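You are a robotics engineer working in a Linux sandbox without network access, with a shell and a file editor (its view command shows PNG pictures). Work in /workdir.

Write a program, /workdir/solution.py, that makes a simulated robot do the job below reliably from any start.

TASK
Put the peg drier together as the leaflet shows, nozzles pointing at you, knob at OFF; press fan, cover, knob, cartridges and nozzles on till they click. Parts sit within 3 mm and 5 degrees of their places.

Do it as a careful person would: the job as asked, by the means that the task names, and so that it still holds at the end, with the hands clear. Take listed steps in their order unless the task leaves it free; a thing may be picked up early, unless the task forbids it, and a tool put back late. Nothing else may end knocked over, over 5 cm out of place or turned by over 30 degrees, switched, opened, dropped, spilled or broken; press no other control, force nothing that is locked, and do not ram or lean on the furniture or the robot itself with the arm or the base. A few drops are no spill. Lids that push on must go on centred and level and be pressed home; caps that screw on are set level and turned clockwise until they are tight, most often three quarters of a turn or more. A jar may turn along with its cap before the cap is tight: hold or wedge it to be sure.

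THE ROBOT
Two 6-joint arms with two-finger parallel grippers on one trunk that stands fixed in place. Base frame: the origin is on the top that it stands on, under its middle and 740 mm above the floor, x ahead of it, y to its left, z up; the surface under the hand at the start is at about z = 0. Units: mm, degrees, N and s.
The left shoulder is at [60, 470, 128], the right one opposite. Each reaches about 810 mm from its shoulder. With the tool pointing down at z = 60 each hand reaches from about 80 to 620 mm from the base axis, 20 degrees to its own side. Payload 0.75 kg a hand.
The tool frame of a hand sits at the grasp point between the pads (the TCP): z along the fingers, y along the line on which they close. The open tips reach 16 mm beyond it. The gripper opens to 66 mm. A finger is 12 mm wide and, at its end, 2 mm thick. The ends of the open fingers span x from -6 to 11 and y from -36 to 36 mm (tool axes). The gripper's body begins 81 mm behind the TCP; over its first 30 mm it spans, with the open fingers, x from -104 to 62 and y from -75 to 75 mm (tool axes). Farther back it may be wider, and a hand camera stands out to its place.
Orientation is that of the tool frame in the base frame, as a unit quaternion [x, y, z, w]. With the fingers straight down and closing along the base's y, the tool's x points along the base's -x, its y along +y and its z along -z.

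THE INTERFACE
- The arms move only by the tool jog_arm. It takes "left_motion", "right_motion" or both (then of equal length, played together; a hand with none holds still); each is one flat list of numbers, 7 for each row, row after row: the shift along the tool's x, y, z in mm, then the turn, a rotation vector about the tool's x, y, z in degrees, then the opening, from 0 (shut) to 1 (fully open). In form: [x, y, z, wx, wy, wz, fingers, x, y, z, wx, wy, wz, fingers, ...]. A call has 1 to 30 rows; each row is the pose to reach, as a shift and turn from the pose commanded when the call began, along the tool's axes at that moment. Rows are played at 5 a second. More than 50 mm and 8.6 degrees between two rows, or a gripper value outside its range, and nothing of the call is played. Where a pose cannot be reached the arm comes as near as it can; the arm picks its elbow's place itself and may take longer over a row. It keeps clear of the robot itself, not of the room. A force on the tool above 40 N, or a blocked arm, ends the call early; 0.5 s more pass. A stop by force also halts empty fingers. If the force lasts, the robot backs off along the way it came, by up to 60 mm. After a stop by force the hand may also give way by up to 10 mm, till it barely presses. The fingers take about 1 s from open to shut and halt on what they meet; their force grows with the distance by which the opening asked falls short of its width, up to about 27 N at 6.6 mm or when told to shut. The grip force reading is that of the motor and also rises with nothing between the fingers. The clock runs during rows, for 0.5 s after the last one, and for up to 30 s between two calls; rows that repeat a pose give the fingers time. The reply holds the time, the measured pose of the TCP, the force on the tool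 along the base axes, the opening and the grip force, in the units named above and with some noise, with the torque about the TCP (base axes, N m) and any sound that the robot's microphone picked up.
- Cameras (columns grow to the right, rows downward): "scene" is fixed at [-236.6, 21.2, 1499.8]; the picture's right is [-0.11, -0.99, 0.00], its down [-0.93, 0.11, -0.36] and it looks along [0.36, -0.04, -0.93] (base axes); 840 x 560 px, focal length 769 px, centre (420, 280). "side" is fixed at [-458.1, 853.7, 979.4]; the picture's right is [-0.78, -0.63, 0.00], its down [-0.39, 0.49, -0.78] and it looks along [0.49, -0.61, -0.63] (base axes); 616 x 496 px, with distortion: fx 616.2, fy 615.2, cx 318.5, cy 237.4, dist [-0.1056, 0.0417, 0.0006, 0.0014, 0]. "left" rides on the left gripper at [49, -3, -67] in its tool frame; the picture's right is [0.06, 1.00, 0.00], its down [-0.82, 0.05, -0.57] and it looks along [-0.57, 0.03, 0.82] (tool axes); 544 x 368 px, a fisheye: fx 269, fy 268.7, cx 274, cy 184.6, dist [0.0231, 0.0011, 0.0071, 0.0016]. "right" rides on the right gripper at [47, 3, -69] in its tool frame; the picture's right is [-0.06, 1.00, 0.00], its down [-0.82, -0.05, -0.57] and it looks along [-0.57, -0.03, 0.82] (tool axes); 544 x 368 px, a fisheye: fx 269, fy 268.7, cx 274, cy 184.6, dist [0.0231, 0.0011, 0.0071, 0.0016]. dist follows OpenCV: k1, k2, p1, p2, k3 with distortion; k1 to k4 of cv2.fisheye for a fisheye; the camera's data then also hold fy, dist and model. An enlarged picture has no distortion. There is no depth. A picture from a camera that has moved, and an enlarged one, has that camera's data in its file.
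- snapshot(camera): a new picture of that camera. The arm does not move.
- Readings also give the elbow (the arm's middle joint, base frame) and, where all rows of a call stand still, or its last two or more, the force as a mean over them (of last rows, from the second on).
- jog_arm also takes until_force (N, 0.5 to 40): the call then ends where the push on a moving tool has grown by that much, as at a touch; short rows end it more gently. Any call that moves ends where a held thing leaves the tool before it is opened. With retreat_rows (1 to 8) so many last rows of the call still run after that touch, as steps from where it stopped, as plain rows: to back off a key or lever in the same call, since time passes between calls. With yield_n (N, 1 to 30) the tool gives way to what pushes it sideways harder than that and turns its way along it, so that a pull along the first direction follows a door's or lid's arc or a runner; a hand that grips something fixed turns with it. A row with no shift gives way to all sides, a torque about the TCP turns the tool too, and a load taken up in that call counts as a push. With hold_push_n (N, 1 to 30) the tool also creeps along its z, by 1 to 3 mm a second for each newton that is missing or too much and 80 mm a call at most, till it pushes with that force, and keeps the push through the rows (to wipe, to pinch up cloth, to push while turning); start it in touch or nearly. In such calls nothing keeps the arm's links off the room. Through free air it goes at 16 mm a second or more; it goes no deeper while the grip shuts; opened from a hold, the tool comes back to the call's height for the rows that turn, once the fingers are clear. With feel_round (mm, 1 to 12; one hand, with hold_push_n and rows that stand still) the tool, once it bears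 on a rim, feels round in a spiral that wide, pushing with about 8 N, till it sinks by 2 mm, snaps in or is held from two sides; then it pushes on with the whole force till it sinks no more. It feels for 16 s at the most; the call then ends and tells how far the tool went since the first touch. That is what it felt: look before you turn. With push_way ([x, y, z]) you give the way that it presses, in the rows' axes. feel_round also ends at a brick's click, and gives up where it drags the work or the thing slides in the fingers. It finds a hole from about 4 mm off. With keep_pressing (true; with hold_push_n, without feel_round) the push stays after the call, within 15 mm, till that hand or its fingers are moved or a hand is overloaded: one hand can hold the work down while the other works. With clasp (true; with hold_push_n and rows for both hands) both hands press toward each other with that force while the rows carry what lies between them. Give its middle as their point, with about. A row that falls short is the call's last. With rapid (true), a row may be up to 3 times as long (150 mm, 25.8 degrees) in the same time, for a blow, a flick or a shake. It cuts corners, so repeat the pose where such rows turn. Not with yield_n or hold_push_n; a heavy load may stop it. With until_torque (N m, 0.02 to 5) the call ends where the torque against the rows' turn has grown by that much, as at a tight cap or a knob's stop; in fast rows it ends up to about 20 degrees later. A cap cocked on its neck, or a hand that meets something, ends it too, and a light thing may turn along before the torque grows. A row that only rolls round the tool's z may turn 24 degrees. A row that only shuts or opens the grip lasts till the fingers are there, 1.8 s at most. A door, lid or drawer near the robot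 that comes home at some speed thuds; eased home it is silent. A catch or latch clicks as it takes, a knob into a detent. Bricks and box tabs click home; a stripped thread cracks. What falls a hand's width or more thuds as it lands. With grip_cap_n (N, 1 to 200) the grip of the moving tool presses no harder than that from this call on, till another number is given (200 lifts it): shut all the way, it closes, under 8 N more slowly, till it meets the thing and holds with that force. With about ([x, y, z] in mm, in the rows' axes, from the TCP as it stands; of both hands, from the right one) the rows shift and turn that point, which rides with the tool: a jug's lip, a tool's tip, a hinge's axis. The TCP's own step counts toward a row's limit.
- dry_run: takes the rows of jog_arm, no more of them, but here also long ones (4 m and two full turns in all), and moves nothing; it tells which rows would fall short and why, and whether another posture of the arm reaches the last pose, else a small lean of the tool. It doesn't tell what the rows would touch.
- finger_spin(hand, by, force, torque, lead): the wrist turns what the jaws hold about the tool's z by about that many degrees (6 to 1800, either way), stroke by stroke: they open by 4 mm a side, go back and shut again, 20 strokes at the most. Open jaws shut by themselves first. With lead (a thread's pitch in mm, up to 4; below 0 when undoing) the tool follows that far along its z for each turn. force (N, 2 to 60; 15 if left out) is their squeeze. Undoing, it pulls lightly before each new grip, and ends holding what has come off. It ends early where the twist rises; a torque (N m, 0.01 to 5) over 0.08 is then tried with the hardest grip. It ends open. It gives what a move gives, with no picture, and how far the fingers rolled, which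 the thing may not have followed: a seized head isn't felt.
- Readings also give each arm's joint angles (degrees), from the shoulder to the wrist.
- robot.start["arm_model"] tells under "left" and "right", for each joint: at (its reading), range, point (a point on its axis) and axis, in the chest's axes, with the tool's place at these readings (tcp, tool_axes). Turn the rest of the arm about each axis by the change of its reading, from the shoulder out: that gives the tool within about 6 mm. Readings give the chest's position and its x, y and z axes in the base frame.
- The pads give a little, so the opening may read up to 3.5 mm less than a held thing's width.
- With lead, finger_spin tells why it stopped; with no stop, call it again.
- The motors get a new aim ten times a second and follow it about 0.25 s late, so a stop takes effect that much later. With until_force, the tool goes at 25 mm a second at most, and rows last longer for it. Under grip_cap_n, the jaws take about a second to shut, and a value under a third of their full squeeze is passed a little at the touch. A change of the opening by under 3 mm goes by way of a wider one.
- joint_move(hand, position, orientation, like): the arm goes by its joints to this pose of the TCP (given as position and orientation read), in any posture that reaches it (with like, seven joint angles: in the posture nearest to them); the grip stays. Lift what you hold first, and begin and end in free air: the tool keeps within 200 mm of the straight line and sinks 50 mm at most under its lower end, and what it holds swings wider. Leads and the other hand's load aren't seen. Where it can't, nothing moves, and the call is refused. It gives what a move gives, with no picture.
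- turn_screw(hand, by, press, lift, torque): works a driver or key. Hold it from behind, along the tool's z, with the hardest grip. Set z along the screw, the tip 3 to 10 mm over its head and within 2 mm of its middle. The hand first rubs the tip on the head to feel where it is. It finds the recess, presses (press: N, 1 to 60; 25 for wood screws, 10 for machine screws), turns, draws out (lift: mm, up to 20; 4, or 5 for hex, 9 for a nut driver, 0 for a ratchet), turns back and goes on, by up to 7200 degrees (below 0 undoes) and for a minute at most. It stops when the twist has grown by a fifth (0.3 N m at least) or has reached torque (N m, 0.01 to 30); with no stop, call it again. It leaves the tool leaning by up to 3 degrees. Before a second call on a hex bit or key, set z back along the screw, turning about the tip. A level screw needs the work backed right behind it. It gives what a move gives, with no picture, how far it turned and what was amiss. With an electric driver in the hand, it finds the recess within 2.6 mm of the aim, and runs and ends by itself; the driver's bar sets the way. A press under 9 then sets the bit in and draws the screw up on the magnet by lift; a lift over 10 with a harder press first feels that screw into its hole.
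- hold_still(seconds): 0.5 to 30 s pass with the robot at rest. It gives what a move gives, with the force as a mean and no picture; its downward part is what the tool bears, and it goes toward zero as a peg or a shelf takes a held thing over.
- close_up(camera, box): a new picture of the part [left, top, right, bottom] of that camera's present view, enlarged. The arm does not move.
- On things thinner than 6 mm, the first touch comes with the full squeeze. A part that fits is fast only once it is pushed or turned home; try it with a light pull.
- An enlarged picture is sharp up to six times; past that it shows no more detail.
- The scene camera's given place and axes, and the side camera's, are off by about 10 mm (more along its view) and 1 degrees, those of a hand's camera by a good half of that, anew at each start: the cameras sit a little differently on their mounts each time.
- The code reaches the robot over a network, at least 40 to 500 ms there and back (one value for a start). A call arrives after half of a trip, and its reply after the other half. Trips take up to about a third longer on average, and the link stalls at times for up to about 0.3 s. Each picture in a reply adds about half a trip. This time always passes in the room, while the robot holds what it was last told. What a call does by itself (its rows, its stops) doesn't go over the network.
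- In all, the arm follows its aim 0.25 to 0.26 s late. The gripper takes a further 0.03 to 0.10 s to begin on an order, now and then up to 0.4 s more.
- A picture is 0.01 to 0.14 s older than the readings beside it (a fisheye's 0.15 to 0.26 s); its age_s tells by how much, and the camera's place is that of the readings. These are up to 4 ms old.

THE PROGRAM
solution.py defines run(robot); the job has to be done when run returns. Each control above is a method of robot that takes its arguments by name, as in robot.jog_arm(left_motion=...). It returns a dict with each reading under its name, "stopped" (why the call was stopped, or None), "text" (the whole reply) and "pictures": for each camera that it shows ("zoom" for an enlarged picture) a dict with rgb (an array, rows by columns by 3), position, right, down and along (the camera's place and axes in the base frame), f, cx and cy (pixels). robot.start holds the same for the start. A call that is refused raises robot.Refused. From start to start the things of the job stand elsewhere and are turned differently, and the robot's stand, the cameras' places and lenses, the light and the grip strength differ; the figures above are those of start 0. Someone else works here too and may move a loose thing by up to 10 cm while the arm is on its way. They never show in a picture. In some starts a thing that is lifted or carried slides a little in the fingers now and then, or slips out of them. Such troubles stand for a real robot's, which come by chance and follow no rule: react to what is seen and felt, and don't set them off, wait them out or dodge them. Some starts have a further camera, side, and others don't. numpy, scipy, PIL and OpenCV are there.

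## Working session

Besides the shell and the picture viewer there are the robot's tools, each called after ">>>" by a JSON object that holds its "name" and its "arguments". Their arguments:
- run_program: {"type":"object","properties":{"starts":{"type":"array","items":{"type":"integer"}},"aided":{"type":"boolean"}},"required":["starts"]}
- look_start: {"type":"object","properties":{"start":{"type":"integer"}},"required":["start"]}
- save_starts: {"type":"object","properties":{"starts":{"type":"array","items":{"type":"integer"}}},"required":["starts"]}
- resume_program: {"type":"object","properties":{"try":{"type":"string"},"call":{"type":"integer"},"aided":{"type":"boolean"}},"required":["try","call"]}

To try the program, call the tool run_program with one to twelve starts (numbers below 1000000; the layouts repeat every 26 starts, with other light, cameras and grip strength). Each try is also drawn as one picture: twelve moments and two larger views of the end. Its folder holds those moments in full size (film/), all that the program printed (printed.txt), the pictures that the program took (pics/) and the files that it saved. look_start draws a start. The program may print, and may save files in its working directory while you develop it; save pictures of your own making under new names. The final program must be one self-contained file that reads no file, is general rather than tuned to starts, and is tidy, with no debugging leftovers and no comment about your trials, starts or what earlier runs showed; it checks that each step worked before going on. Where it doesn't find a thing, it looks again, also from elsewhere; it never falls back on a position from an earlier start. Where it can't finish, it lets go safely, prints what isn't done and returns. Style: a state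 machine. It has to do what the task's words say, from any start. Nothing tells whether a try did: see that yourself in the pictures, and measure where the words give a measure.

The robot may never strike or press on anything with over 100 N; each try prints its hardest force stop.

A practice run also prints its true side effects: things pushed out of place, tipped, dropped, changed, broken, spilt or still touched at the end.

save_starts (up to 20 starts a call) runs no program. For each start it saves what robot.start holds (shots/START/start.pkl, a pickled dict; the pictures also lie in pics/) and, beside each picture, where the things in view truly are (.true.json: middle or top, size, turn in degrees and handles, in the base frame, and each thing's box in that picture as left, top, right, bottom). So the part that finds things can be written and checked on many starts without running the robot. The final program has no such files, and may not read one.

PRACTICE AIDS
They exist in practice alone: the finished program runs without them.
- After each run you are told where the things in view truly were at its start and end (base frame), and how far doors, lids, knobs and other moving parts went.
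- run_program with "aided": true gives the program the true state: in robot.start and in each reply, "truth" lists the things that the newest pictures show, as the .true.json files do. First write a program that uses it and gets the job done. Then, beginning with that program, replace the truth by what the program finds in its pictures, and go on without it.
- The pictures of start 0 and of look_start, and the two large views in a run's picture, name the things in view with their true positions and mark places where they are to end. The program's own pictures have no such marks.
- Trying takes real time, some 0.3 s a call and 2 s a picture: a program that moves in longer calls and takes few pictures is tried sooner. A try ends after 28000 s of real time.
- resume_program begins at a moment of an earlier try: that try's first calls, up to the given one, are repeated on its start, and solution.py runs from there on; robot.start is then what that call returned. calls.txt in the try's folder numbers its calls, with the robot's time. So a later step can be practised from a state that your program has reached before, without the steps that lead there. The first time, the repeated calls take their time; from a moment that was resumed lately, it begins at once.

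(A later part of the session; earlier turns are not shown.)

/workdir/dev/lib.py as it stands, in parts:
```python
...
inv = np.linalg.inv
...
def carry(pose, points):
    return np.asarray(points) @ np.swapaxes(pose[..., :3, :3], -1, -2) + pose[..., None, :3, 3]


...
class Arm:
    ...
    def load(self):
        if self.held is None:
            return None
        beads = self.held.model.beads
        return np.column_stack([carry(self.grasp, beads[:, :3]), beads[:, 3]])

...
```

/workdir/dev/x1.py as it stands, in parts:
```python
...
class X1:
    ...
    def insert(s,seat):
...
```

```bash
cd /workdir; cat src/d_arm.py
```

```text
# ---------------------------------------------------------------- the arms

SHOULDERS = {"left": (60, 470, 128), "right": (60, -470, 128)}
ELBOW, FOREARM, HAND = (59.55, 0, 300), 300.0, 199.8
LOWEST = np.array([-110, -70, 20, -150, 10, -168.0])
HIGHEST = np.array([110, 66, 160, 150, 120, 168.0])
STOWED = np.array([0, -12, 38, 0, 30, 0.0])
FRICTION = np.array([0.11, 0.05, 0.1, 0.14, 0.19, 0.12])
FRICTION_PER_LOAD = np.array([0, 0.72, 0.5, 0, 0.3, 0])
LEAST_REVERSAL = np.array([0.06, 0.3, 0.3, 0.25, 0.25, 0.2])
STIFFNESS = np.array([1100, 6900, 5900, 1200, 1300, 1000.0])
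FULL_OPENING = 66.0
PAD = 10.0
PAD_POINT = np.array([0, 0, PAD])

FINGER = np.array([[16, -2, 8, 0, 2], [-42, -24, 24, 5, 27], [-56, -29, 27, 7, 27], [-74, -21, 18, 7, 27.0]])
UPPER_ARM = [block((-25, 25), (-25, 25), (130, 315))]
LOWER_ARM = [block((-45, 45), (-48, 48), (-30, 100)), block((-28, 28), (-28, 28), (90, 180)),
             block((-45, 45), (-48, 48), (170, 330))]
GRIPPER = [block((-22, 28), (-76, 76), (-105, -72)), block((-40, 14), (-24, 24), (-135, -85)),
           block((-118, -62), (-23, 23), (-138, -93)), block((-65, -40), (-15, 15), (-135, -110)),
           block((38, 64), (-16, 16), (-98, -72)), block((-35, 35), (-40, 40), (-220, -135))]
LINK_BEADS = [np.vstack([solid.beads() for solid in link]) + [0, 0, 0, 4] for link in (UPPER_ARM, LOWER_ARM, GRIPPER)]


def finger_points(opening, way):
    """Points on the surface of one finger; FINGER holds its sections as z, x from, x to, y from, y to."""
    heights = np.array([16, 10, 2, -8, -19, -30, -42, -56, -74])
    sections = np.array([np.interp(-heights, -FINGER[:, 0], column) for column in FINGER.T]).T
    return np.array([(x, way * (opening / 2 + y), z) for z, x0, x1, y0, y1 in sections
                     for x in (x0, (x0 + x1) / 2, x1) for y in (y0, y1)])


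def hand_beads(opening):
    points = np.vstack([finger_points(opening, way) for way in (-1, 1)])
    return np.vstack([LINK_BEADS[2], np.column_stack([points, np.zeros(len(points))])])


def links(foot, joints):
    """The poses of upper arm, forearm and tool."""
    waist, shoulder, elbow, roll, pitch, spin = np.moveaxis(joints, -1, 0)
    upper = foot @ turn(Z, waist) @ turn(Y, shoulder)
    lower = upper @ shift(*ELBOW) @ turn(Y, elbow)
    return upper, lower, lower @ shift(z=FOREARM) @ turn(Z, roll) @ turn(Y, pitch) @ turn(Z, spin) @ shift(z=HAND)


def solve(foot, tool):
    """The joint angles for tool poses; not a number where the arm is too short."""
    tool = inv(foot) @ tool
    x, y, z = np.moveaxis(place_of(tool) - HAND * tool[..., :3, Z], -1, 0)
    upper, crook, out = norm(np.array(ELBOW)), np.arctan2(ELBOW[X], ELBOW[Z]), np.hypot(x, y)
    cosine = (out ** 2 + z ** 2 - upper ** 2 - FOREARM ** 2) / (2 * upper * FOREARM)
    bend = np.arccos(np.where(np.abs(cosine) <= 1, cosine, np.nan))
    lean = np.arctan2(out, z) - np.arctan2(FOREARM * np.sin(bend), upper + FOREARM * np.cos(bend))
    waist, shoulder, elbow = np.degrees([np.arctan2(y, x), lean - crook, bend + crook])
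    wrist = turn(Y, -shoulder - elbow) @ turn(Z, -waist) @ tool
    roll, spin = np.arctan2(wrist[..., Y, Z], wrist[..., X, Z]), np.arctan2(wrist[..., Z, Y], -wrist[..., Z, X])
    return np.stack([waist, shoulder, elbow, np.degrees(roll), tilt_of(wrist), np.degrees(spin)], -1)


def slack(joints):
    """How far the joints are from a limit, or the wrist from the waist's axis; negative if not allowed."""
    wrist_out = np.sin(np.radians(joints[..., 1] + 11)) + np.sin(np.radians(joints[..., 1] + joints[..., 2]))
    room = np.minimum(np.minimum(joints - LOWEST, HIGHEST - joints).min(-1), 100 * (wrist_out - 0.3))
    return np.nan_to_num(room, nan=-99.0)


def sag_of(joints):
    """How far gravity pulls each joint past its command."""
    shoulder, elbow, roll, pitch = np.radians(joints[1:5])
    upper, lower = np.sin(shoulder + 0.2), np.sin(shoulder + elbow)
    hand = lower * np.cos(pitch) + np.cos(shoulder + elbow) * np.sin(pitch) * np.cos(roll)
    return np.array([0, 0.655 * upper + 0.635 * lower + 0.05 * hand, 0.52 * lower + 0.06 * hand, 0, 0.25 * hand, 0])


def sweep(turns):
    """About how far any point of the arm moves at the most when the joints turn by these angles."""
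    return np.radians(np.abs(turns)) @ [500, 500, 400, 180, 200, 100]


def between(start, end, spacing):
    return np.linspace(start, end, 2 + int(sweep(end - start) / spacing))


class Setback(Exception):
    """A step did not work; the job looks again and plans anew."""


class Arm:
    """One arm with its gripper and camera.

    `reading`, `aim` and commands are in the robot's own terms; `joints` and `tool` are corrected by the
    calibration, which is `foot`, `offsets` and `mount`.
    """

    def __init__(self, robot, side):
        self.robot, self.side = robot, side
        self.nominal = self.foot = shift(*SHOULDERS[side])
        self.offsets, self.mount = np.zeros(6), np.eye(4)
        self.held, self.grasp, self.grip = None, None, 1.0
        self.ways, self.bias, self.clicked = np.zeros(6), np.zeros(6), False
        self.note(robot.start)
        self.aim = self.reading
        self.lens = robot.start["pictures"][side]
        self.white, self.bracket = white_of(self.lens), inv(self.reading) @ camera_pose(self.lens)

    def note(self, reply):
        self.reading = shift(*reply[f"{self.side}_position"])
        self.reading[:3, :3] = Rotation.from_quat(reply[f"{self.side}_orientation"]).as_matrix()
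        self.opening, self.angles = reply[f"{self.side}_opening"], reply[f"{self.side}_joint angles"]
        for sound in re.findall(r"\b(snap|click|pop)\b", reply["text"]):
            self.clicked = sound != "pop"

    def solve(self, tool):
        return solve(self.foot, tool)

    def tool_at(self, joints):
        return links(self.foot, joints)[2]

    @property
    def joints(self):
        return solve(self.nominal, self.reading) + self.offsets

    @property
    def command(self):
        return solve(self.nominal, self.aim) + self.offsets

    @property
    def tool(self):
        return self.tool_at(self.joints)

    @property
    def camera(self):
        """The camera's pose in the tool frame."""
        return self.bracket @ self.mount

    @property
    def carried(self):
        """The held part, where it is now."""
        return Thing(self.held.model, self.tool @ self.grasp)

    def slopes(self, point):
        """How a point of the tool moves with each joint, in mm a degree."""
        places = carry(self.tool_at(self.joints + 0.01 * np.eye(7, 6)), [point])[:, 0]
        return (places[:6] - places[6]).T / 0.01

    def fingers(self):
        return [Solid(finger_points(self.opening, way)).at(self.tool) for way in (-1, 1)]

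    def solids(self, joints=None):
        poses = links(self.foot, self.joints if joints is None else joints)
        fingers = [Solid(finger_points(self.opening, way)) for way in (-1, 1)]
        bodies = UPPER_ARM, LOWER_ARM, GRIPPER + fingers
        return [solid.at(pose) for body, pose in zip(bodies, poses) for solid in body]

    def gaps(self, joints, solids, opening=None, load=None, limit=30):
        """The room round the arm in each of the postures, with the beads of a load given in the tool frame."""
        hand = hand_beads(self.opening if opening is None else opening)
        beads = [*LINK_BEADS[:2], hand if load is None else np.vstack([hand, load])]
        centres = np.concatenate([carry(pose, b[:, :3]) for pose, b in zip(links(self.foot, joints), beads)], -2)
        return clearance(centres, np.concatenate([b[:, 3] for b in beads]), solids, limit)

    def load(self):
        if self.held is None:
            return None
        beads = self.held.model.beads
        return np.column_stack([carry(self.grasp, beads[:, :3]), beads[:, 3]])

    def pixels(self, points):
        """Where the hand's camera shows points that are given in the tool frame."""
        local = carry(inv(self.camera), points)
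        angles = np.arctan2(norm(local[:, :2]), local[:, Z])[:, None]
        return unit(local[:, :2]) * angles * self.lens["f"] + [self.lens["cx"], self.lens["cy"]]

    def sees(self, points, solids):
        """Which points the hand's camera sees past the solids; both are given in the tool frame."""
        pixels, size = self.pixels(points), np.array(self.lens["rgb"].shape[1::-1])
        hidden = np.any([solid.hides(place_of(self.camera), points, 2) for solid in solids], 0)
        return ((pixels > 15) & (pixels < size - 15)).all(1) & ~hidden

    def look(self, points):
        """An enlarged picture that holds the given points, taken once the arm has come to rest."""
        self.note(self.robot.hold_still(seconds=0.5))
        picture = close_up(self.robot, self.side, self.pixels(carry(inv(self.tool), points)))
        view = View.of(picture, self.tool @ self.camera, self.white)
        view.screens = self.fingers()
        return view

    def rows(self, commands):
        """The rows of a call that commands these postures."""
        poses = links(self.nominal, np.asarray(commands) - self.offsets)[2]
        return poses, np.column_stack([motion_of(inv(self.aim) @ poses), np.full(len(poses), self.grip)])

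    def jog(self, commands):
        jog_together({self: commands})

    def take_aim(self, command):
        """Gives a command outright; jogs count from the commanded pose, which the readings do not tell."""
        aim = links(self.nominal, command - self.offsets)[2]
        turned = Rotation.from_matrix(aim[:3, :3]).as_quat().tolist()
        with suppress(self.robot.Refused):
            self.note(self.robot.joint_move(hand=self.side, position=place_of(aim).tolist(), orientation=turned,
                                            like=self.angles))
            self.aim, self.bias = aim, np.zeros(6)

    def settle(self):
        """Takes back any push, leaving the tool where it is."""
        self.bias = np.zeros(6)
        self.take_aim(self.command_for(self.joints, 0))

    def command_for(self, joints, ways, torques=0.0):
        """The command that takes the joints to a posture along these ways, against gravity, friction and torques."""
        load = torques / STIFFNESS - sag_of(joints)
        return joints + self.bias + load + ways * (FRICTION + FRICTION_PER_LOAD * np.abs(load))

    def learn(self, before):
        """Corrects the commands' bias by what the joints did in a move through free air."""
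        surplus = self.command - self.command_for(self.joints, self.ways)
        telling = ((self.joints - before) * self.ways > 0.2) | (surplus * self.ways > 0)
        self.bias += 0.7 * telling * surplus.clip(-0.7, 0.7)

    def play(self, commands):
        """Plays commanded postures, adding rows where a step is too long for one."""
        rows = [self.command]
        for end in commands:
            tools = self.tool_at(np.linspace(rows[-1], end, 11))
            steps = 10 * motion_of(inv(tools[:-1]) @ tools[1:])
            count = 1 + int(max(norm(steps[:, :3]).max() / 47, norm(steps[:, 3:]).max() / 8.2))
            rows += list(np.linspace(rows[-1], end, count + 1)[1:])
        rows = np.array(rows[1:])
        while len(rows):
            count = np.sum(np.maximum.accumulate(norm(self.rows(rows[:30])[1][:, 3:6])) < 165)
            self.jog(rows[:count])
            rows = rows[count:]

    def follow(self, path):
        """Takes the joints through the postures in free air."""
        commands, before = [], self.joints
        for last, joints in zip([before, *path], path):
            self.ways = np.where(np.abs(joints - last) > 0.1, np.sign(joints - last), self.ways)
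            commands += [self.command_for(joints, self.ways)]
        self.play(commands)
        self.learn(before)
        if norm(motion_of(inv(self.tool_at(path[-1])) @ self.tool) * [1, 1, 1, 3, 3, 3]) > 45:
            raise Setback(f"the {self.side} arm did not get where it was sent")

    def line(self, goal, step=15.0):
        """Moves the tool straight to the goal, by `step` mm a row."""
        start = self.tool
        motion = motion_of(inv(start) @ goal)
        count = 1 + int(max(norm(motion[:3]), 4 * norm(motion[3:])) / step)
        path = self.solve(start @ pose_of(motion * np.linspace(0, 1, count + 1)[1:, None]))
        if slack(path).min() < -4:
            raise Setback(f"the {self.side} arm cannot follow a line")
        self.follow(path)

    def reachable(self, tool):
        """The posture for a pose of the tool that is close by."""
        joints = self.solve(tool)
        if not np.abs(joints - self.joints).max() < 45:
            raise Setback(f"the {self.side} arm cannot reach its aim")
        return joints

    def glide(self, command, point, step):
        """Changes the command evenly, by `step` mm a row at a point of the tool."""
        count = 1 + int(norm(self.slopes(point) @ (command - self.command)) / step)
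        self.play(np.linspace(self.command, command, count + 1)[1:])

    def ease(self, goal, point):
        """A short move in free air that puts a point of the tool in its place, sparing the joints small reversals."""
        joints, slopes = self.joints, self.slopes(point)
        steps = self.reachable(goal) - joints
        idle = np.abs(steps) < np.where(np.sign(steps) == self.ways, 0.03, LEAST_REVERSAL)
        missing, free = slopes @ (steps * idle), slopes * ~idle
        steps = steps * ~idle + np.linalg.solve(free.T @ free + np.eye(6), free.T @ missing)
        self.ways = np.where(idle, self.ways, np.sign(steps))
        self.glide(np.where(idle, self.command, self.command_for(joints + steps, self.ways)), point, 6)
        self.learn(joints)

    def miss(self, goal, point):
        """How far a point of the tool is from where it would be at the goal."""
        return (carry(self.tool, [point]) - carry(goal, [point]))[0]

    def home_in(self, goal, point, way, tolerance):
        """Nears the goal along the way in ever shorter steps, till a point of the tool is on the line to it."""
        for distance in (11, 7, 5, 3.5, 2.5):
            self.ease(shift(*-distance * way) @ goal, point)
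            if distance <= 7 and norm(np.cross(self.miss(goal, point), way)) < tolerance:
                break

    def lower(self, depth):
        """Shifts the command straight down."""
        self.glide(self.reachable(shift(z=-depth) @ self.tool_at(self.command)), np.zeros(3), 2.5)

    def press(self, goal, point, force):
        """Commands what it takes to bear straight down at a point of the tool, with the tool at the goal."""
        torques = -force * np.degrees(self.slopes(point)[Z])
        loaded = np.abs(torques) > 30 * abs(force)
        self.ways = np.where(loaded, np.sign(torques), self.ways)
        self.glide(self.command_for(self.reachable(goal), loaded * self.ways, torques), point, 3)

    def drag(self, goal, force):
        """The commands that take the tool to a goal close by while the pads bear with a force."""
        joints = self.reachable(goal)
        self.ways = np.where(np.abs(joints - self.joints) > 0.1, np.sign(joints - self.joints), 0)
        command = self.command_for(joints, self.ways, np.degrees(force @ self.slopes(PAD_POINT)))
        return np.linspace(self.command, command, 4)[1:]

    def route(self, goal, solids):
        """The shortest way to a posture, over a few in between; it may be narrow only near its ends."""
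        start, load = self.joints, self.load()
        ends = np.array([start, goal])
        end_gaps = self.gaps(ends, solids, load=load) - 2
        lifts = [end - [0, lift, 0, 0, 0, 0] for end in (start, goal) for lift in (8, 18, 35)]
        random = np.random.default_rng(0)
        for count, widening, room in ((0, 0.15, 22), (40, 0.15, 22), (120, 0.07, 16), (160, 0.03, 10), (200, 0, 6)):
            shares = random.uniform(-0.25, 1.25, size=(count, 6)).clip(0, 1)
            shares[::3] = random.integers(2, size=(len(shares[::3]), 1))
            strays = random.normal(size=(count, 6)) * [15, 15, 20, 15, 20, 15] - [0, 15, 10, 0, 0, 0]
            mixes = start + shares * (goal - start) + strays * random.uniform(0.3, 1.1, size=(count, 1))
            stops = np.vstack([lifts, mixes])
            stops = np.vstack([start, goal, stops[(self.gaps(stops, solids, load=load) > 10) & (slack(stops) > 0)]])
            lengths, checked = norm((stops[:, None] - stops) * [1, 1, 1, 0.5, 0.5, 0.3]) + 10, set()
            for _ in range(200):
                total, before = dijkstra(lengths, indices=0, return_predecessors=True)
                if np.isinf(total[1]):
                    break
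                order = [1]
                while order[0] != 0:
                    order.insert(0, before[order[0]])
                for a, b in set(zip(order, order[1:])) - checked:
                    way = between(stops[a], stops[b], 20)
                    need = (end_gaps + widening * sweep(way[:, None] - ends)).min(1).clip(None, room)
                    if (self.gaps(way, solids, load=load) < need).any():
                        lengths[a, b] = lengths[b, a] = 0
                        break
                    checked.add((a, b))
                else:
                    return stops[order]
        raise Setback(f"no clear way for the {self.side} arm")

    def travel(self, goal, solids):
        """Moves to a posture by a clear way, starting and stopping gently."""
        if slack(goal) < -4:
            raise Setback(f"the {self.side} arm cannot reach its aim")
        stops = self.route(goal, solids)
        dense = np.vstack([between(a, b, 8) for a, b in zip(stops, stops[1:])])
        poses = self.tool_at(dense)
        steps = motion_of(inv(poses[:-1]) @ poses[1:])
        paces = np.maximum(norm(steps[:, :3]) / 36, norm(steps[:, 3:]) / 7)
        clock = np.append(0, np.maximum(paces, np.abs(np.diff(dense, axis=0)).max(1) / 9).cumsum())
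        count = int(clock[-1]) + 3
        speeds = np.minimum(1, np.minimum(np.arange(1, count + 1), np.arange(count, 0, -1)) / 3)
        times = speeds.cumsum() / speeds.sum() * clock[-1]
        self.bias = np.zeros(6)
        self.follow(np.array([np.interp(times, clock, column) for column in dense.T]).T)
        if np.abs(self.bias).max() > 0.45:
            self.take_aim(self.command)

    def back_off(self, solids):
        """Draws the hand out of a tight place, straight up or along the fingers."""
        options = np.array([shift(z=50) @ self.tool] + ([] if self.held else [self.tool @ shift(z=-50)]))
        options = options[slack(self.solve(options)) > -4]
        if len(options) and self.gaps(self.joints[None], solids, load=self.load())[0] < 12:
            self.line(options[self.gaps(self.solve(options), solids, load=self.load()).argmax()], 8)

        self.grip = float(np.clip(opening / FULL_OPENING, 0, 1))
        self.jog([self.command] * 2)


def jog_together(commands):
    """Plays commanded postures for one arm, or as many for each of both, in one call."""
    plans = {arm: arm.rows(postures) for arm, postures in commands.items()}
    motions = {f"{arm.side}_motion": rows.ravel().round(3).tolist() for arm, (_, rows) in plans.items()}
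    reply = next(iter(plans)).robot.jog_arm(**motions)
    for arm, (poses, _) in plans.items():
        arm.note(reply)
        arm.aim, arm.bias = (arm.reading, np.zeros(6)) if reply["stopped"] else (poses[-1], arm.bias)
    if reply["stopped"]:
        raise Setback(reply["stopped"])
    if "out of reach" in reply["text"]:
        raise Setback("a pose was out of reach")


def close_up(robot, camera, pixels):
    """An enlarged picture of the part of a camera's view that holds the given pixels."""
    size = np.array(robot.start["pictures"][camera]["rgb"].shape[1::-1])
    low, high = pixels.min(0).clip(0, size - 60), pixels.max(0).clip(60, size)
    spare = np.maximum(60 - (high - low), 0) / 2
    box = np.append(low - spare, high + spare).round().astype(int).tolist()
    return robot.close_up(camera=camera, box=box)["pictures"]["zoom"]


def scene_view(robot, scale=0.8):
    """Enlarged pictures of the table from the scene camera, joined into one that looks straight down."""
    wide = robot.start["pictures"]["scene"]
    camera = View.of(wide, camera_pose(wide), white_of(wide))
    space = block((-130, 780), (-680, 640), (0, 170)).corners
    ground = np.array([camera.point_at(pixel, 0) for pixel in camera.pixels(space)])
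    left, far, size = ground[:, Y].max(), ground[:, X].max(), (np.ptp(ground, axis=0)[[Y, X]] / scale).astype(int)
    grid = np.mgrid[:size[1], :size[0]].astype(np.float32) * scale
    spots = camera.pixels(np.dstack([far - grid[0], left - grid[1], 0 * grid[0]]))
    pixels = camera.pixels(space).clip(0, camera.size)
    zoom = np.clip(camera.depths(np.array([300, 0, 0])) / camera.f / scale, 1.5, 3.5)
    counts = np.ceil(np.ptp(pixels, axis=0) / camera.size * zoom - 0.2).astype(int)
    cuts = [np.linspace(low, high, count + 1) for low, high, count in zip(pixels.min(0), pixels.max(0), counts)]
    rgb = sample(wide["rgb"], spots) * 0
    for (x0, x1), (y0, y1) in product(*(zip(cut, cut[1:]) for cut in cuts)):
        inside = cv2.inRange(spots, (x0 - 0.5, y0 - 0.5), (x1 - 0.5, y1 - 0.5)) > 0
        if inside.mean() > 0.002:
            tile = close_up(robot, "scene", np.array([(x0 - 3, y0 - 3), (x1 + 3, y1 + 3)]))
            within = (spots[inside] - camera.centre) * tile["f"] / camera.f + [tile["cx"] - 0.5, tile["cy"] - 0.5]
            full = np.zeros_like(spots)
            full[inside] = within
            rgb[inside] = sample(tile["rgb"], full)[inside]
    picture = {"rgb": rgb, "known": rgb.any(2, keepdims=True), "f": camera.eye[Z] / scale,
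               "cx": (left - camera.eye[Y]) / scale + 0.5, "cy": (far - camera.eye[X]) / scale + 0.5}
    return View.of(picture, shift(*camera.eye) @ turn(Z, -90) @ turn(X, 180), white_of(wide))
```

```bash
cd /workdir; cat dev/hid.py; cat dev/harness.py; cat dev/fake.py
```

```text
import sys,pickle,glob,json; sys.path.insert(0,'/workdir/dev')
from lib import *
np.set_printoptions(linewidth=200,suppress=True,precision=1)
eyes=np.array([pickle.load(open(f,'rb'))['pictures']['scene']['position'] for f in sorted(glob.glob('/workdir/shots/*/start.pkl'))])
P=[]
for n in range(26):
    tr=json.load(open(glob.glob(f'/workdir/shots/{n}/pics/*scene*.true.json')[0])); tr=tr if isinstance(tr,list) else tr['things']
    P+=[t['centre'] for t in tr[1:]]
P=np.array(P,float); print(P.min(0),P.max(0))
def solids(side,q):
    foot=shift(*SHOULDERS[side]); fingers=[Solid(finger_points(66,w)) for w in(-1,1)]
    return [s.at(p) for b,p in zip((UPPER_ARM,LOWER_ARM,GRIPPER+fingers),links(foot,np.array(q,float))) for s in b]
def hid(S,m=15): return np.array([np.any([s.hides(e,P,m) for s in S],0) for e in eyes])
def both(q): return solids('right',q)+solids('left',np.array(q)*[-1,1,1,-1,1,-1])
A=hid(both(STOWED)); T=hid(TRUNK,5); Ft=hid(FEET[1:],0)
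print('per start: stowed',A.sum()/len(eyes)/26,'trunk',T.sum()/len(eyes)/26,'feet',Ft.sum()/len(eyes)/26)
print('stowed by camera',(A.sum(1)/26).round(1)); print('trunk by camera',(T.sum(1)/26).round(1))
for q in [[w,s,e,0,p,0] for w in (30,45,60,75) for s,e,p in ((-12,38,30),(10,38,30),(25,30,20),(35,35,20))]+[[0,-55,140,0,15,0],[45,-55,140,0,15,0]]:
    B=hid(both(q)); S=solids('right',q); c=np.vstack([s.corners for s in S[1:]])
    print(q,'both',((A&B).sum()/len(eyes)/26).round(3),'worst cam',((A&B).sum(1).max()/26).round(2),'low z',c[:,2].min().round(),'max y',c[:,1].max().round(),'max x',c[:,0].max().round(),'slack',slack(np.array(q,float)).round())
# ===== development harness (not part of the final program)
import sys as _sys, pickle as _pk, time as _time, os as _os, traceback as _tb
_sys.path.insert(0,'/workdir/dev')
np.set_printoptions(linewidth=200,suppress=True,precision=1)
class Logged:
    def __init__(s,robot): s._r=robot; s.start=robot.start; s.Refused=robot.Refused; s.n=0; s.last=robot.start; s.truth=robot.start.get('truth'); s.f=open('texts.txt','w'); s.t=0; s.pic=None
    def __getattr__(s,name):
        def call(**k):
            r=getattr(s._r,name)(**k); s.n+=1
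            if 'left_position' in r: s.last=r; s.t=r['time_s']
            if r.get('truth'): s.truth=r['truth']
            e=extra(r); s.pending=(s.n,name,k,{a:b for a,b in r.items() if a not in('pictures','text')},e); s.dump()
            s.f.write(f"#{s.n} {name} {({a:(b if not a.endswith('_motion') else (len(b)//7,b[-7:])) for a,b in k.items()})}\n"+e+'\n'); s.f.flush()
            if name=='jog_arm' and ('heard' in e or r['stopped'] or 'reach' in e): note('   !',' | '.join(x for x in e.split(' | ')[1:] if not x.startswith('stops so'))[:200])
            return r
        return call
    def dump(s):
        n,name,k,r,e=s.pending; job=globals().get('JOB'); arms=getattr(job,'arms',[])
        row=dict(n=n,name=name,args=k,reply=r,extra=e,state=getattr(job,'state',None),goal=getattr(job,'goal',None),base=job.world.base.pose if hasattr(job,'world') else None,
                 arms={a.side:dict(aim=a.aim,cal=(a.offsets,a.mount,a.foot),held=a.held and a.held.model.name,grasp=a.grasp) for a in arms})
        with open('calls.pkl','ab') as f: _pk.dump(row,f)
def extra(r): return ' | '.join(l for l in r['text'].split('\n') if l and not l.startswith(('left_','right_','chest','left joints','right joints','truth')))
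_log=None
def note(*a):
    global _log
    _log=_log or open('log.txt','w'); print(*a,file=_log,flush=True)
NAMES={'peg drier base':BASE,'air filter':FILTER,'drip tray':TRAY,'riser tube':TUBE,'fan wheel':FAN,'filter cover':COVER,'timer knob':KNOB,'scent cartridge':CARTRIDGE,'air nozzle':NOZZLE}
def save_view(view,items,name):
    import dbg
    _os.makedirs('fits',exist_ok=True)
    cv2.imwrite(f'fits/{name}.jpg',dbg.draw(view,items,text=name),[1,80])
    _pk.dump(dict(jpg=cv2.imencode('.jpg',(view.rgb*140).clip(0,255).astype('u1'),[1,97])[1],f=view.f,centre=view.centre,pose=view.pose,
                  screens=[(s.corners.astype('f4'),s.planes.astype('f4')) for s in view.screens if len(view.rgb)>600 or s.hides(view.eye,view.eye+600*unit(s.corners[:3]*.9+.1*s.corners.mean(0)-view.eye),0).any()],items=[(m.name,p) for m,p in items]),open(f'fits/{name}.pkl','wb'))
def _install(r):
    g=globals(); fit0=fit; play0=Arm.play; inner=[0]
    def fit1(views,model,pose,spread,reach,pivot=None,tries=5):
        out=fit0(views,model,pose,spread,reach,pivot,tries); caller=_sys._getframe(1)
        while caller.f_code.co_name=='<genexpr>' or caller.f_code.co_name=='best_of': caller=caller.f_back
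        who=caller.f_code.co_name
        if who=='fit_held' and tries==1: return out
        if who in ('sight','measure_held','measure_base','line_up','check','calibrate','examine','inspect','fit_held','measure_seat'):
            inner[0]+=1; name=f'{r.n:04d}_{who}_{model.name}'; pv=shift(*carry(pose,[model.middle])[0]) if pivot is None else pivot
            if who!='examine' or out[1]>.6: note(f'    fit {name} a={out[1]:.2f}',motion_of(inv(pv)@out[0]@inv(pose)@pv))
            v=views[-1]
            if out[1]>=getattr(v,'best',{}).get(name,0): v.best={**getattr(v,'best',{}),name:out[1]}; save_view(v,[(model,out[0])],name)
        return out
    g['fit']=fit1
    find0=World.find_parts
    def find1(w,view):
        find0(w,view); save_view(view,[(t.model,t.pose) for t in w.loose+[w.base]],f'{r.n:04d}_survey')
        note('    missing',[m.name for m in HOLDS for _ in range(w.missing(m))],'base',place_of(w.base.pose),yaw_of(w.base.pose).round(1))
    World.find_parts=find1
    def traced(name):
        f0=getattr(Arm,name)
        def f(arm,goal,point,*a,**k):
            try: return f0(arm,goal,point,*a,**k)
            finally: note(f'      {name}{a or ""} #{r.n} miss',arm.miss(goal,point),'rot',motion_of(inv(goal)@arm.tool)[3:],*(['h',JOB.height().round(1),'off',JOB.offset()] if arm.held and JOB.state in ('enter','press') else []),'F',np.array(r.last[arm.side+'_ft_force']).round(0))
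        setattr(Arm,name,f)
    traced('ease'); traced('press')
    peek0=Job.peek
    def peek1(job,arm,seat):
        q,sh=peek0(job,arm,seat); note('    peek',place_of(arm.tool_at(q))-place_of(job.tool_for(seat.entry+30)),f'shown {sh:.2f} q3 {q[2]:.0f}'); return q,sh
    Job.peek=peek1
    touch0=Job.touch_down; lower0=Arm.lower; hs=[]
    def lower1(arm,d):
        lower0(arm,d); hs.append(JOB.height())
    def touch1(job,arm,h):
        hs[:]=[job.height()]; o=job.offset(); n=r.n
        try: touch0(job,arm,h)
        finally: note(f'      touch({h}) #{n}-{r.n}',np.array(hs),'off',o,job.offset(),'F',np.array(r.last[arm.side+'_ft_force']).round(0))
    Arm.lower=lower1; Job.touch_down=touch1
    def state(name):
        f0=getattr(Job,name)
        def f(job):
            global JOB
            JOB=job; job.state=name; c=_time.process_time(); note(f'{name.upper()} #{r.n} t={r.t:.0f}')
            try: return f0(job)
            except (Setback,r.Refused) as e: note('  SETBACK',e,f'#{r.n}'); raise
            finally:
                m=job.move
                if name=='plan' and m.arm: h=HOLDS[m.thing.model]; note('  ==',m.arm.side,m.thing.model.name,m.thing.middle.round(0),f'tilt {tilt_of(m.thing.pose):.0f} lean {h.leans[m.choice[0],0]} head {HEADINGS[m.choice[1]]} cost {m.cost:.1f}','seat' if m.seat else 'table',place_of(m.goal),f'cpu {_time.process_time()-c:.1f}')
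                if name=='pick': note('    opening',m.arm.opening)
                if name in ('check','set_down','calibrate','survey') and r.truth:
                    P=job.world.base.pose if name in ('calibrate','survey') else job.goal; model=BASE if name in ('calibrate','survey') else m.thing.model
                    tb=[t for t in r.truth if NAMES.get(t['name']) is BASE]
                    for t in r.truth:
                        d=np.array(t['centre'])-carry(P,[model.middle])[0]
                        if NAMES.get(t['name']) is model and norm(d[:2])<40: note('    truth-goal',d,'yaw',wrap(t['yaw']-yaw_of(P)).round(1),'tilt',t['tilt'])
        setattr(Job,name,f)
    for s in State:
        if s is not State.DONE: state(s.name.lower())
def run(robot):
    import builtins; said=[]
    def quiet(*a,**k):
        if 'file' in k: return builtins.print(*a,**k)
        said.append(' '.join(map(str,a)))
    globals()['print']=quiet
    r=Logged(robot); _install(r); job=Job(r)
    try: job.run()
    except Exception: builtins.print(_tb.format_exc()[-900:]); note(_tb.format_exc())
    builtins.print(said[-1][:200] if said else '',f'calls {r.n} t={r.t:.0f} cpu={_time.process_time():.0f} setbacks {job.setbacks}')
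"""a crude stand-in robot to shake out errors before a real try (kinematics only, blank pictures, surveyed world from dev/worlds)"""
import sys,pickle,json,os,numpy as np
sys.path.insert(0,'/workdir'); import solution as S
from scipy.spatial.transform import Rotation
class R:
    class Refused(Exception): pass
    def __init__(s,n):
        s.start=pickle.load(open(f'/workdir/shots/{n}/start.pkl','rb'))
        s.a={h:S.Arm(s,h) for h in S.SHOULDERS}; s.p={h:s.a[h].reading for h in s.a}; s.c=dict(s.p); s.o={h:66 for h in s.a}; s.t=0
    def rep(s,text=''):
        r=dict(stopped=None,text=text,time_s=s.t)
        for h in s.p: r.update({h+"_joint angles":[0],h+"_ft_torque":[0,0,0],h+"_gripper_force":0}); r.update({h+'_position':list(s.p[h][:3,3]),h+'_orientation':list(Rotation.from_matrix(s.p[h][:3,:3]).as_quat()),h+'_opening':s.o[h],h+'_ft_force':[0,0,0]})
        return r
    def to(s,h,P):
        s.c[h]=P; f=s.a[h].nominal; q=S.solve(f,s.p[h]); c=S.solve(f,P); g=S.sag_of(c); c=c+g; fr=S.FRICTION+S.FRICTION_PER_LOAD*abs(g); q=np.clip(q,c-fr,c+fr); s.p[h]=S.links(f,q)[2]; assert np.isfinite(q).all()
        J=getattr(S,'JOB',None)
        if J and J.state in('press','set_down') and J.move.arm.side==h and J.move.arm.held:
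            d=(s.p[h]@J.move.arm.grasp)[2,3]-J.goal[2,3]
            if d<0: s.p[h]=S.shift(z=-d)@s.p[h]
    def jog_arm(s,**k):
        J=S.JOB
        for h in s.p:
            if h+'_motion' in k:
                m=np.array(k[h+'_motion']).reshape(-1,7); P=S.pose_of(np.vstack([np.zeros(6),m[:,:6]])); d=S.motion_of(S.inv(P[:-1])@P[1:])
                assert len(m)<=30 and S.norm(d[:,:3]).max()<50 and S.norm(d[:,3:]).max()<8.6,d
                for Q in s.c[h]@P[1:]: s.to(h,Q)
                s.o[h]=m[-1,6]*66 or (S.HOLDS[J.move.thing.model].widths[J.move.choice[1]]-1.5 if J.state!='turn_base' and J.move.arm and J.move.arm.side==h else 32); s.t+=.5+.2*len(m)
        return s.rep('snap' if J.state=='press' and J.move.seat.clicks and J.height()<1 else '')
    def hold_still(s,seconds): s.t+=seconds; return s.rep()
    def joint_move(s,hand,position,orientation,like=None):
        P=S.shift(*position); P[:3,:3]=Rotation.from_quat(orientation).as_matrix(); s.to(hand,P); s.t+=.8; return s.rep()
    def close_up(s,camera,box):
        s.t+=1
        if camera=='scene': return dict(text='',pictures=dict(zoom=s.start['pictures']['scene']))
        C=s.p[camera]@s.a[camera].bracket
        return dict(text='',pictures=dict(zoom=dict(rgb=np.full((544,544,3),100,'u1'),f=400,cx=272,cy=272,position=C[:3,3],right=C[:3,0],down=C[:3,1],along=C[:3,2])))
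if __name__=='__main__':
    n=int(sys.argv[1]); os.makedirs(f'/tmp/fake/{n}',exist_ok=True); os.chdir(f'/tmp/fake/{n}'); d=pickle.load(open(f'/workdir/dev/worlds/{n%26}.pkl','rb')); M={m.name:m for m in S.HOLDS}
    S.fit=lambda v,m,p,*a,**k:(p,1.0); S.search=lambda v,m,ps,r,b=():[ps[len(ps)//2]]; S.save_view=lambda *a:None; S.likeness=lambda *a:1; S.find_base=lambda v:d['fix'][3]
    def ff(w,v): w.table.pose,w.leaflet.pose,w.rack.pose=d['fix'][:3]
    def fp(w,v):
        if not w.loose and not w.seated: w.loose=[S.Thing(M[k],p) for k,p in d['loose']]
    S.World.find_fixtures=ff; S.World.find_parts=fp; S.World.review=lambda w,v:None; S.World.explanations=lambda *a:[]
    r=R(n); S.run(r)
```

```bash
cd /workdir; export OMP_NUM_THREADS=1; python dev/hid.py; cat > dev/ph4.py <<'E'
import sys,pickle; sys.path.insert(0,'/workdir/dev')
from ph import *
C=pickle.load(open('dev/ph_cases.pkl','rb'))
R=pickle.load(open('dev/ph_0.pkl','rb'))+pickle.load(open('dev/ph_1.pkl','rb'))
for x in sorted([x for x in R if x[6]>=25 and x[3]=='filter' and x[4]>0.52],key=lambda x:-x[4]):
    d=pickle.load(open(C[x[0]][0],'rb')); B=d['items'][-1][1]
    print(x[1],round(x[4],2),carry(inv(B),[x[7]])[0],len(C[x[0]][2]),end=' | ')
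E
python dev/ph4.py
```

```text
[  23. -599.    8.] [680. 519.  90.]
per start: stowed 0.14786324786324787 trunk 2.6487179487179486 feet 0.0
stowed by camera [0.1 0.  0.2 0.  1.3 0.  0.  0.  0.  0.  0.  0.  0.  0.  0.  0.  0.1 0.  0.  0.  0.  0.  1.8 0.1 0.  0.1 0.  0.  0.  0.  0.  1.2 0.  0.  0.  0.7 0.2 0.  0.  0.  0.  0.  0.  0.9 0. ]
trunk by camera [ 3.   0.   1.4  1.5  2.   2.2  0.9  3.9 15.   4.7  0.3 15.   5.1  1.2  7.9  0.3  3.2  0.   4.6  2.8  0.   4.3  0.   0.   3.3  3.2  1.2  2.6  0.   0.2  1.   1.4  3.9  0.7  3.2  2.1  1.9  2.8  0.2
  1.3  0.1  3.3  0.   3.5  4.3]
[30, -12, 38, 0, 30, 0] both 0.131 worst cam 1.27 low z 387.0 max y -280.0 max x 347.0 slack 12.0
[30, 10, 38, 0, 30, 0] both 0.08 worst cam 0.85 low z 360.0 max y -166.0 max x 551.0 slack 18.0
[30, 25, 30, 0, 20, 0] both 0.044 worst cam 0.46 low z 321.0 max y -121.0 max x 629.0 slack 10.0
[30, 35, 35, 0, 20, 0] both 0.021 worst cam 0.35 low z 287.0 max y -80.0 max x 700.0 slack 10.0
[45, -12, 38, 0, 30, 0] both 0.109 worst cam 1.23 low z 387.0 max y -226.0 max x 304.0 slack 12.0
[45, 10, 38, 0, 30, 0] both 0.036 worst cam 0.42 low z 360.0 max y -59.0 max x 471.0 slack 18.0
[45, 25, 30, 0, 20, 0] both 0.011 worst cam 0.15 low z 321.0 max y 5.0 max x 535.0 slack 10.0
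[45, 35, 35, 0, 20, 0] both 0.002 worst cam 0.08 low z 287.0 max y 63.0 max x 593.0 slack 10.0
[60, -12, 38, 0, 30, 0] both 0.085 worst cam 0.88 low z 387.0 max y -183.0 max x 250.0 slack 12.0
[60, 10, 38, 0, 30, 0] both 0.021 worst cam 0.27 low z 360.0 max y 21.0 max x 364.0 slack 18.0
[60, 25, 30, 0, 20, 0] both 0.002 worst cam 0.08 low z 321.0 max y 99.0 max x 409.0 slack 10.0
[60, 35, 35, 0, 20, 0] both 0.0 worst cam 0.0 low z 287.0 max y 170.0 max x 450.0 slack 10.0
[75, -12, 38, 0, 30, 0] both 0.068 worst cam 0.88 low z 387.0 max y -161.0 max x 198.0 slack 12.0
[75, 10, 38, 0, 30, 0] both 0.008 worst cam 0.12 low z 360.0 max y 67.0 max x 254.0 slack 18.0
[75, 25, 30, 0, 20, 0] both 0.0 worst cam 0.0 low z 321.0 max y 154.0 max x 278.0 slack 10.0
[75, 35, 35, 0, 20, 0] both 0.0 worst cam 0.0 low z 287.0 max y 233.0 max x 297.0 slack 10.0
[0, -55, 140, 0, 15, 0] both 0.116 worst cam 1.15 low z 290.0 max y -394.0 max x 360.0 slack 0.0
[45, -55, 140, 0, 15, 0] both 0.026 worst cam 0.31 low z 290.0 max y -233.0 max x 297.0 slack 0.0
024_start147/0233 0.85 [ 82. 462. -49.] 0 | 024_start154/0262 0.84 [ 0. 42. 13.] 0 | 024_start134/0069 0.83 [ 1. 44. 13.] 0 | 024_start154/0085 0.83 [ 0. 43. 13.] 0 | 024_start140/0063 0.6 [ 7. 51. 13.] 0 | 024_start150/0072 0.59 [ 7. 52. 13.] 0 | 024_start146/0081 0.59 [ 5. 37. 13.] 0 | 024_start148/0075 0.59 [ 6. 51. 13.] 0 | 022_start10/0066 0.59 [ 6. 47. 13.] 0 | 022_start4/0077 0.59 [-5. 48. 13.] 0 | 022_start9/0073 0.59 [ 7. 37. 13.] 0 | 023_start58/0076 0.59 [ 1. 35. 13.] 0 | 023_start77/0080 0.58 [ 3. 42. 13.] 0 | 022_start17/0073 0.58 [-9. 47. 13.] 0 | 022_start20/0078 0.58 [ 7. 39. 13.] 0 | 024_start138/0078 0.58 [-6. 37. 13.] 0 | 022_start18/0073 0.58 [ 6. 50. 13.] 0 | 023_start74/0073 0.57 [ 1. 39. 13.] 0 | 023_start59/0073 0.56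 [-4. 36. 13.] 0 | 024_start147/0233 0.56 [ 8. 56. 13.] 0 | 024_start138/1269 0.56 [147. 146. -36.] 11 | 024_start147/0217 0.56 [ 7. 54. 13.] 0 | 024_start147/0104 0.56 [ 9. 55. 13.] 0 | 024_start138/0075 0.54 [ 9. 32. 13.] 0 | 024_start139/0074 0.54 [ 7. 36. 13.] 0 | 024_start145/0699 0.53 [120. -67.  29.] 11 | 024_start150/0075 0.53 [-64. 176. -41.] 0 | 023_start74/0659 0.53 [119.  57.  29.] 10 | 024_start140/0607 0.52 [-117.   55.   29.] 7 | 
```

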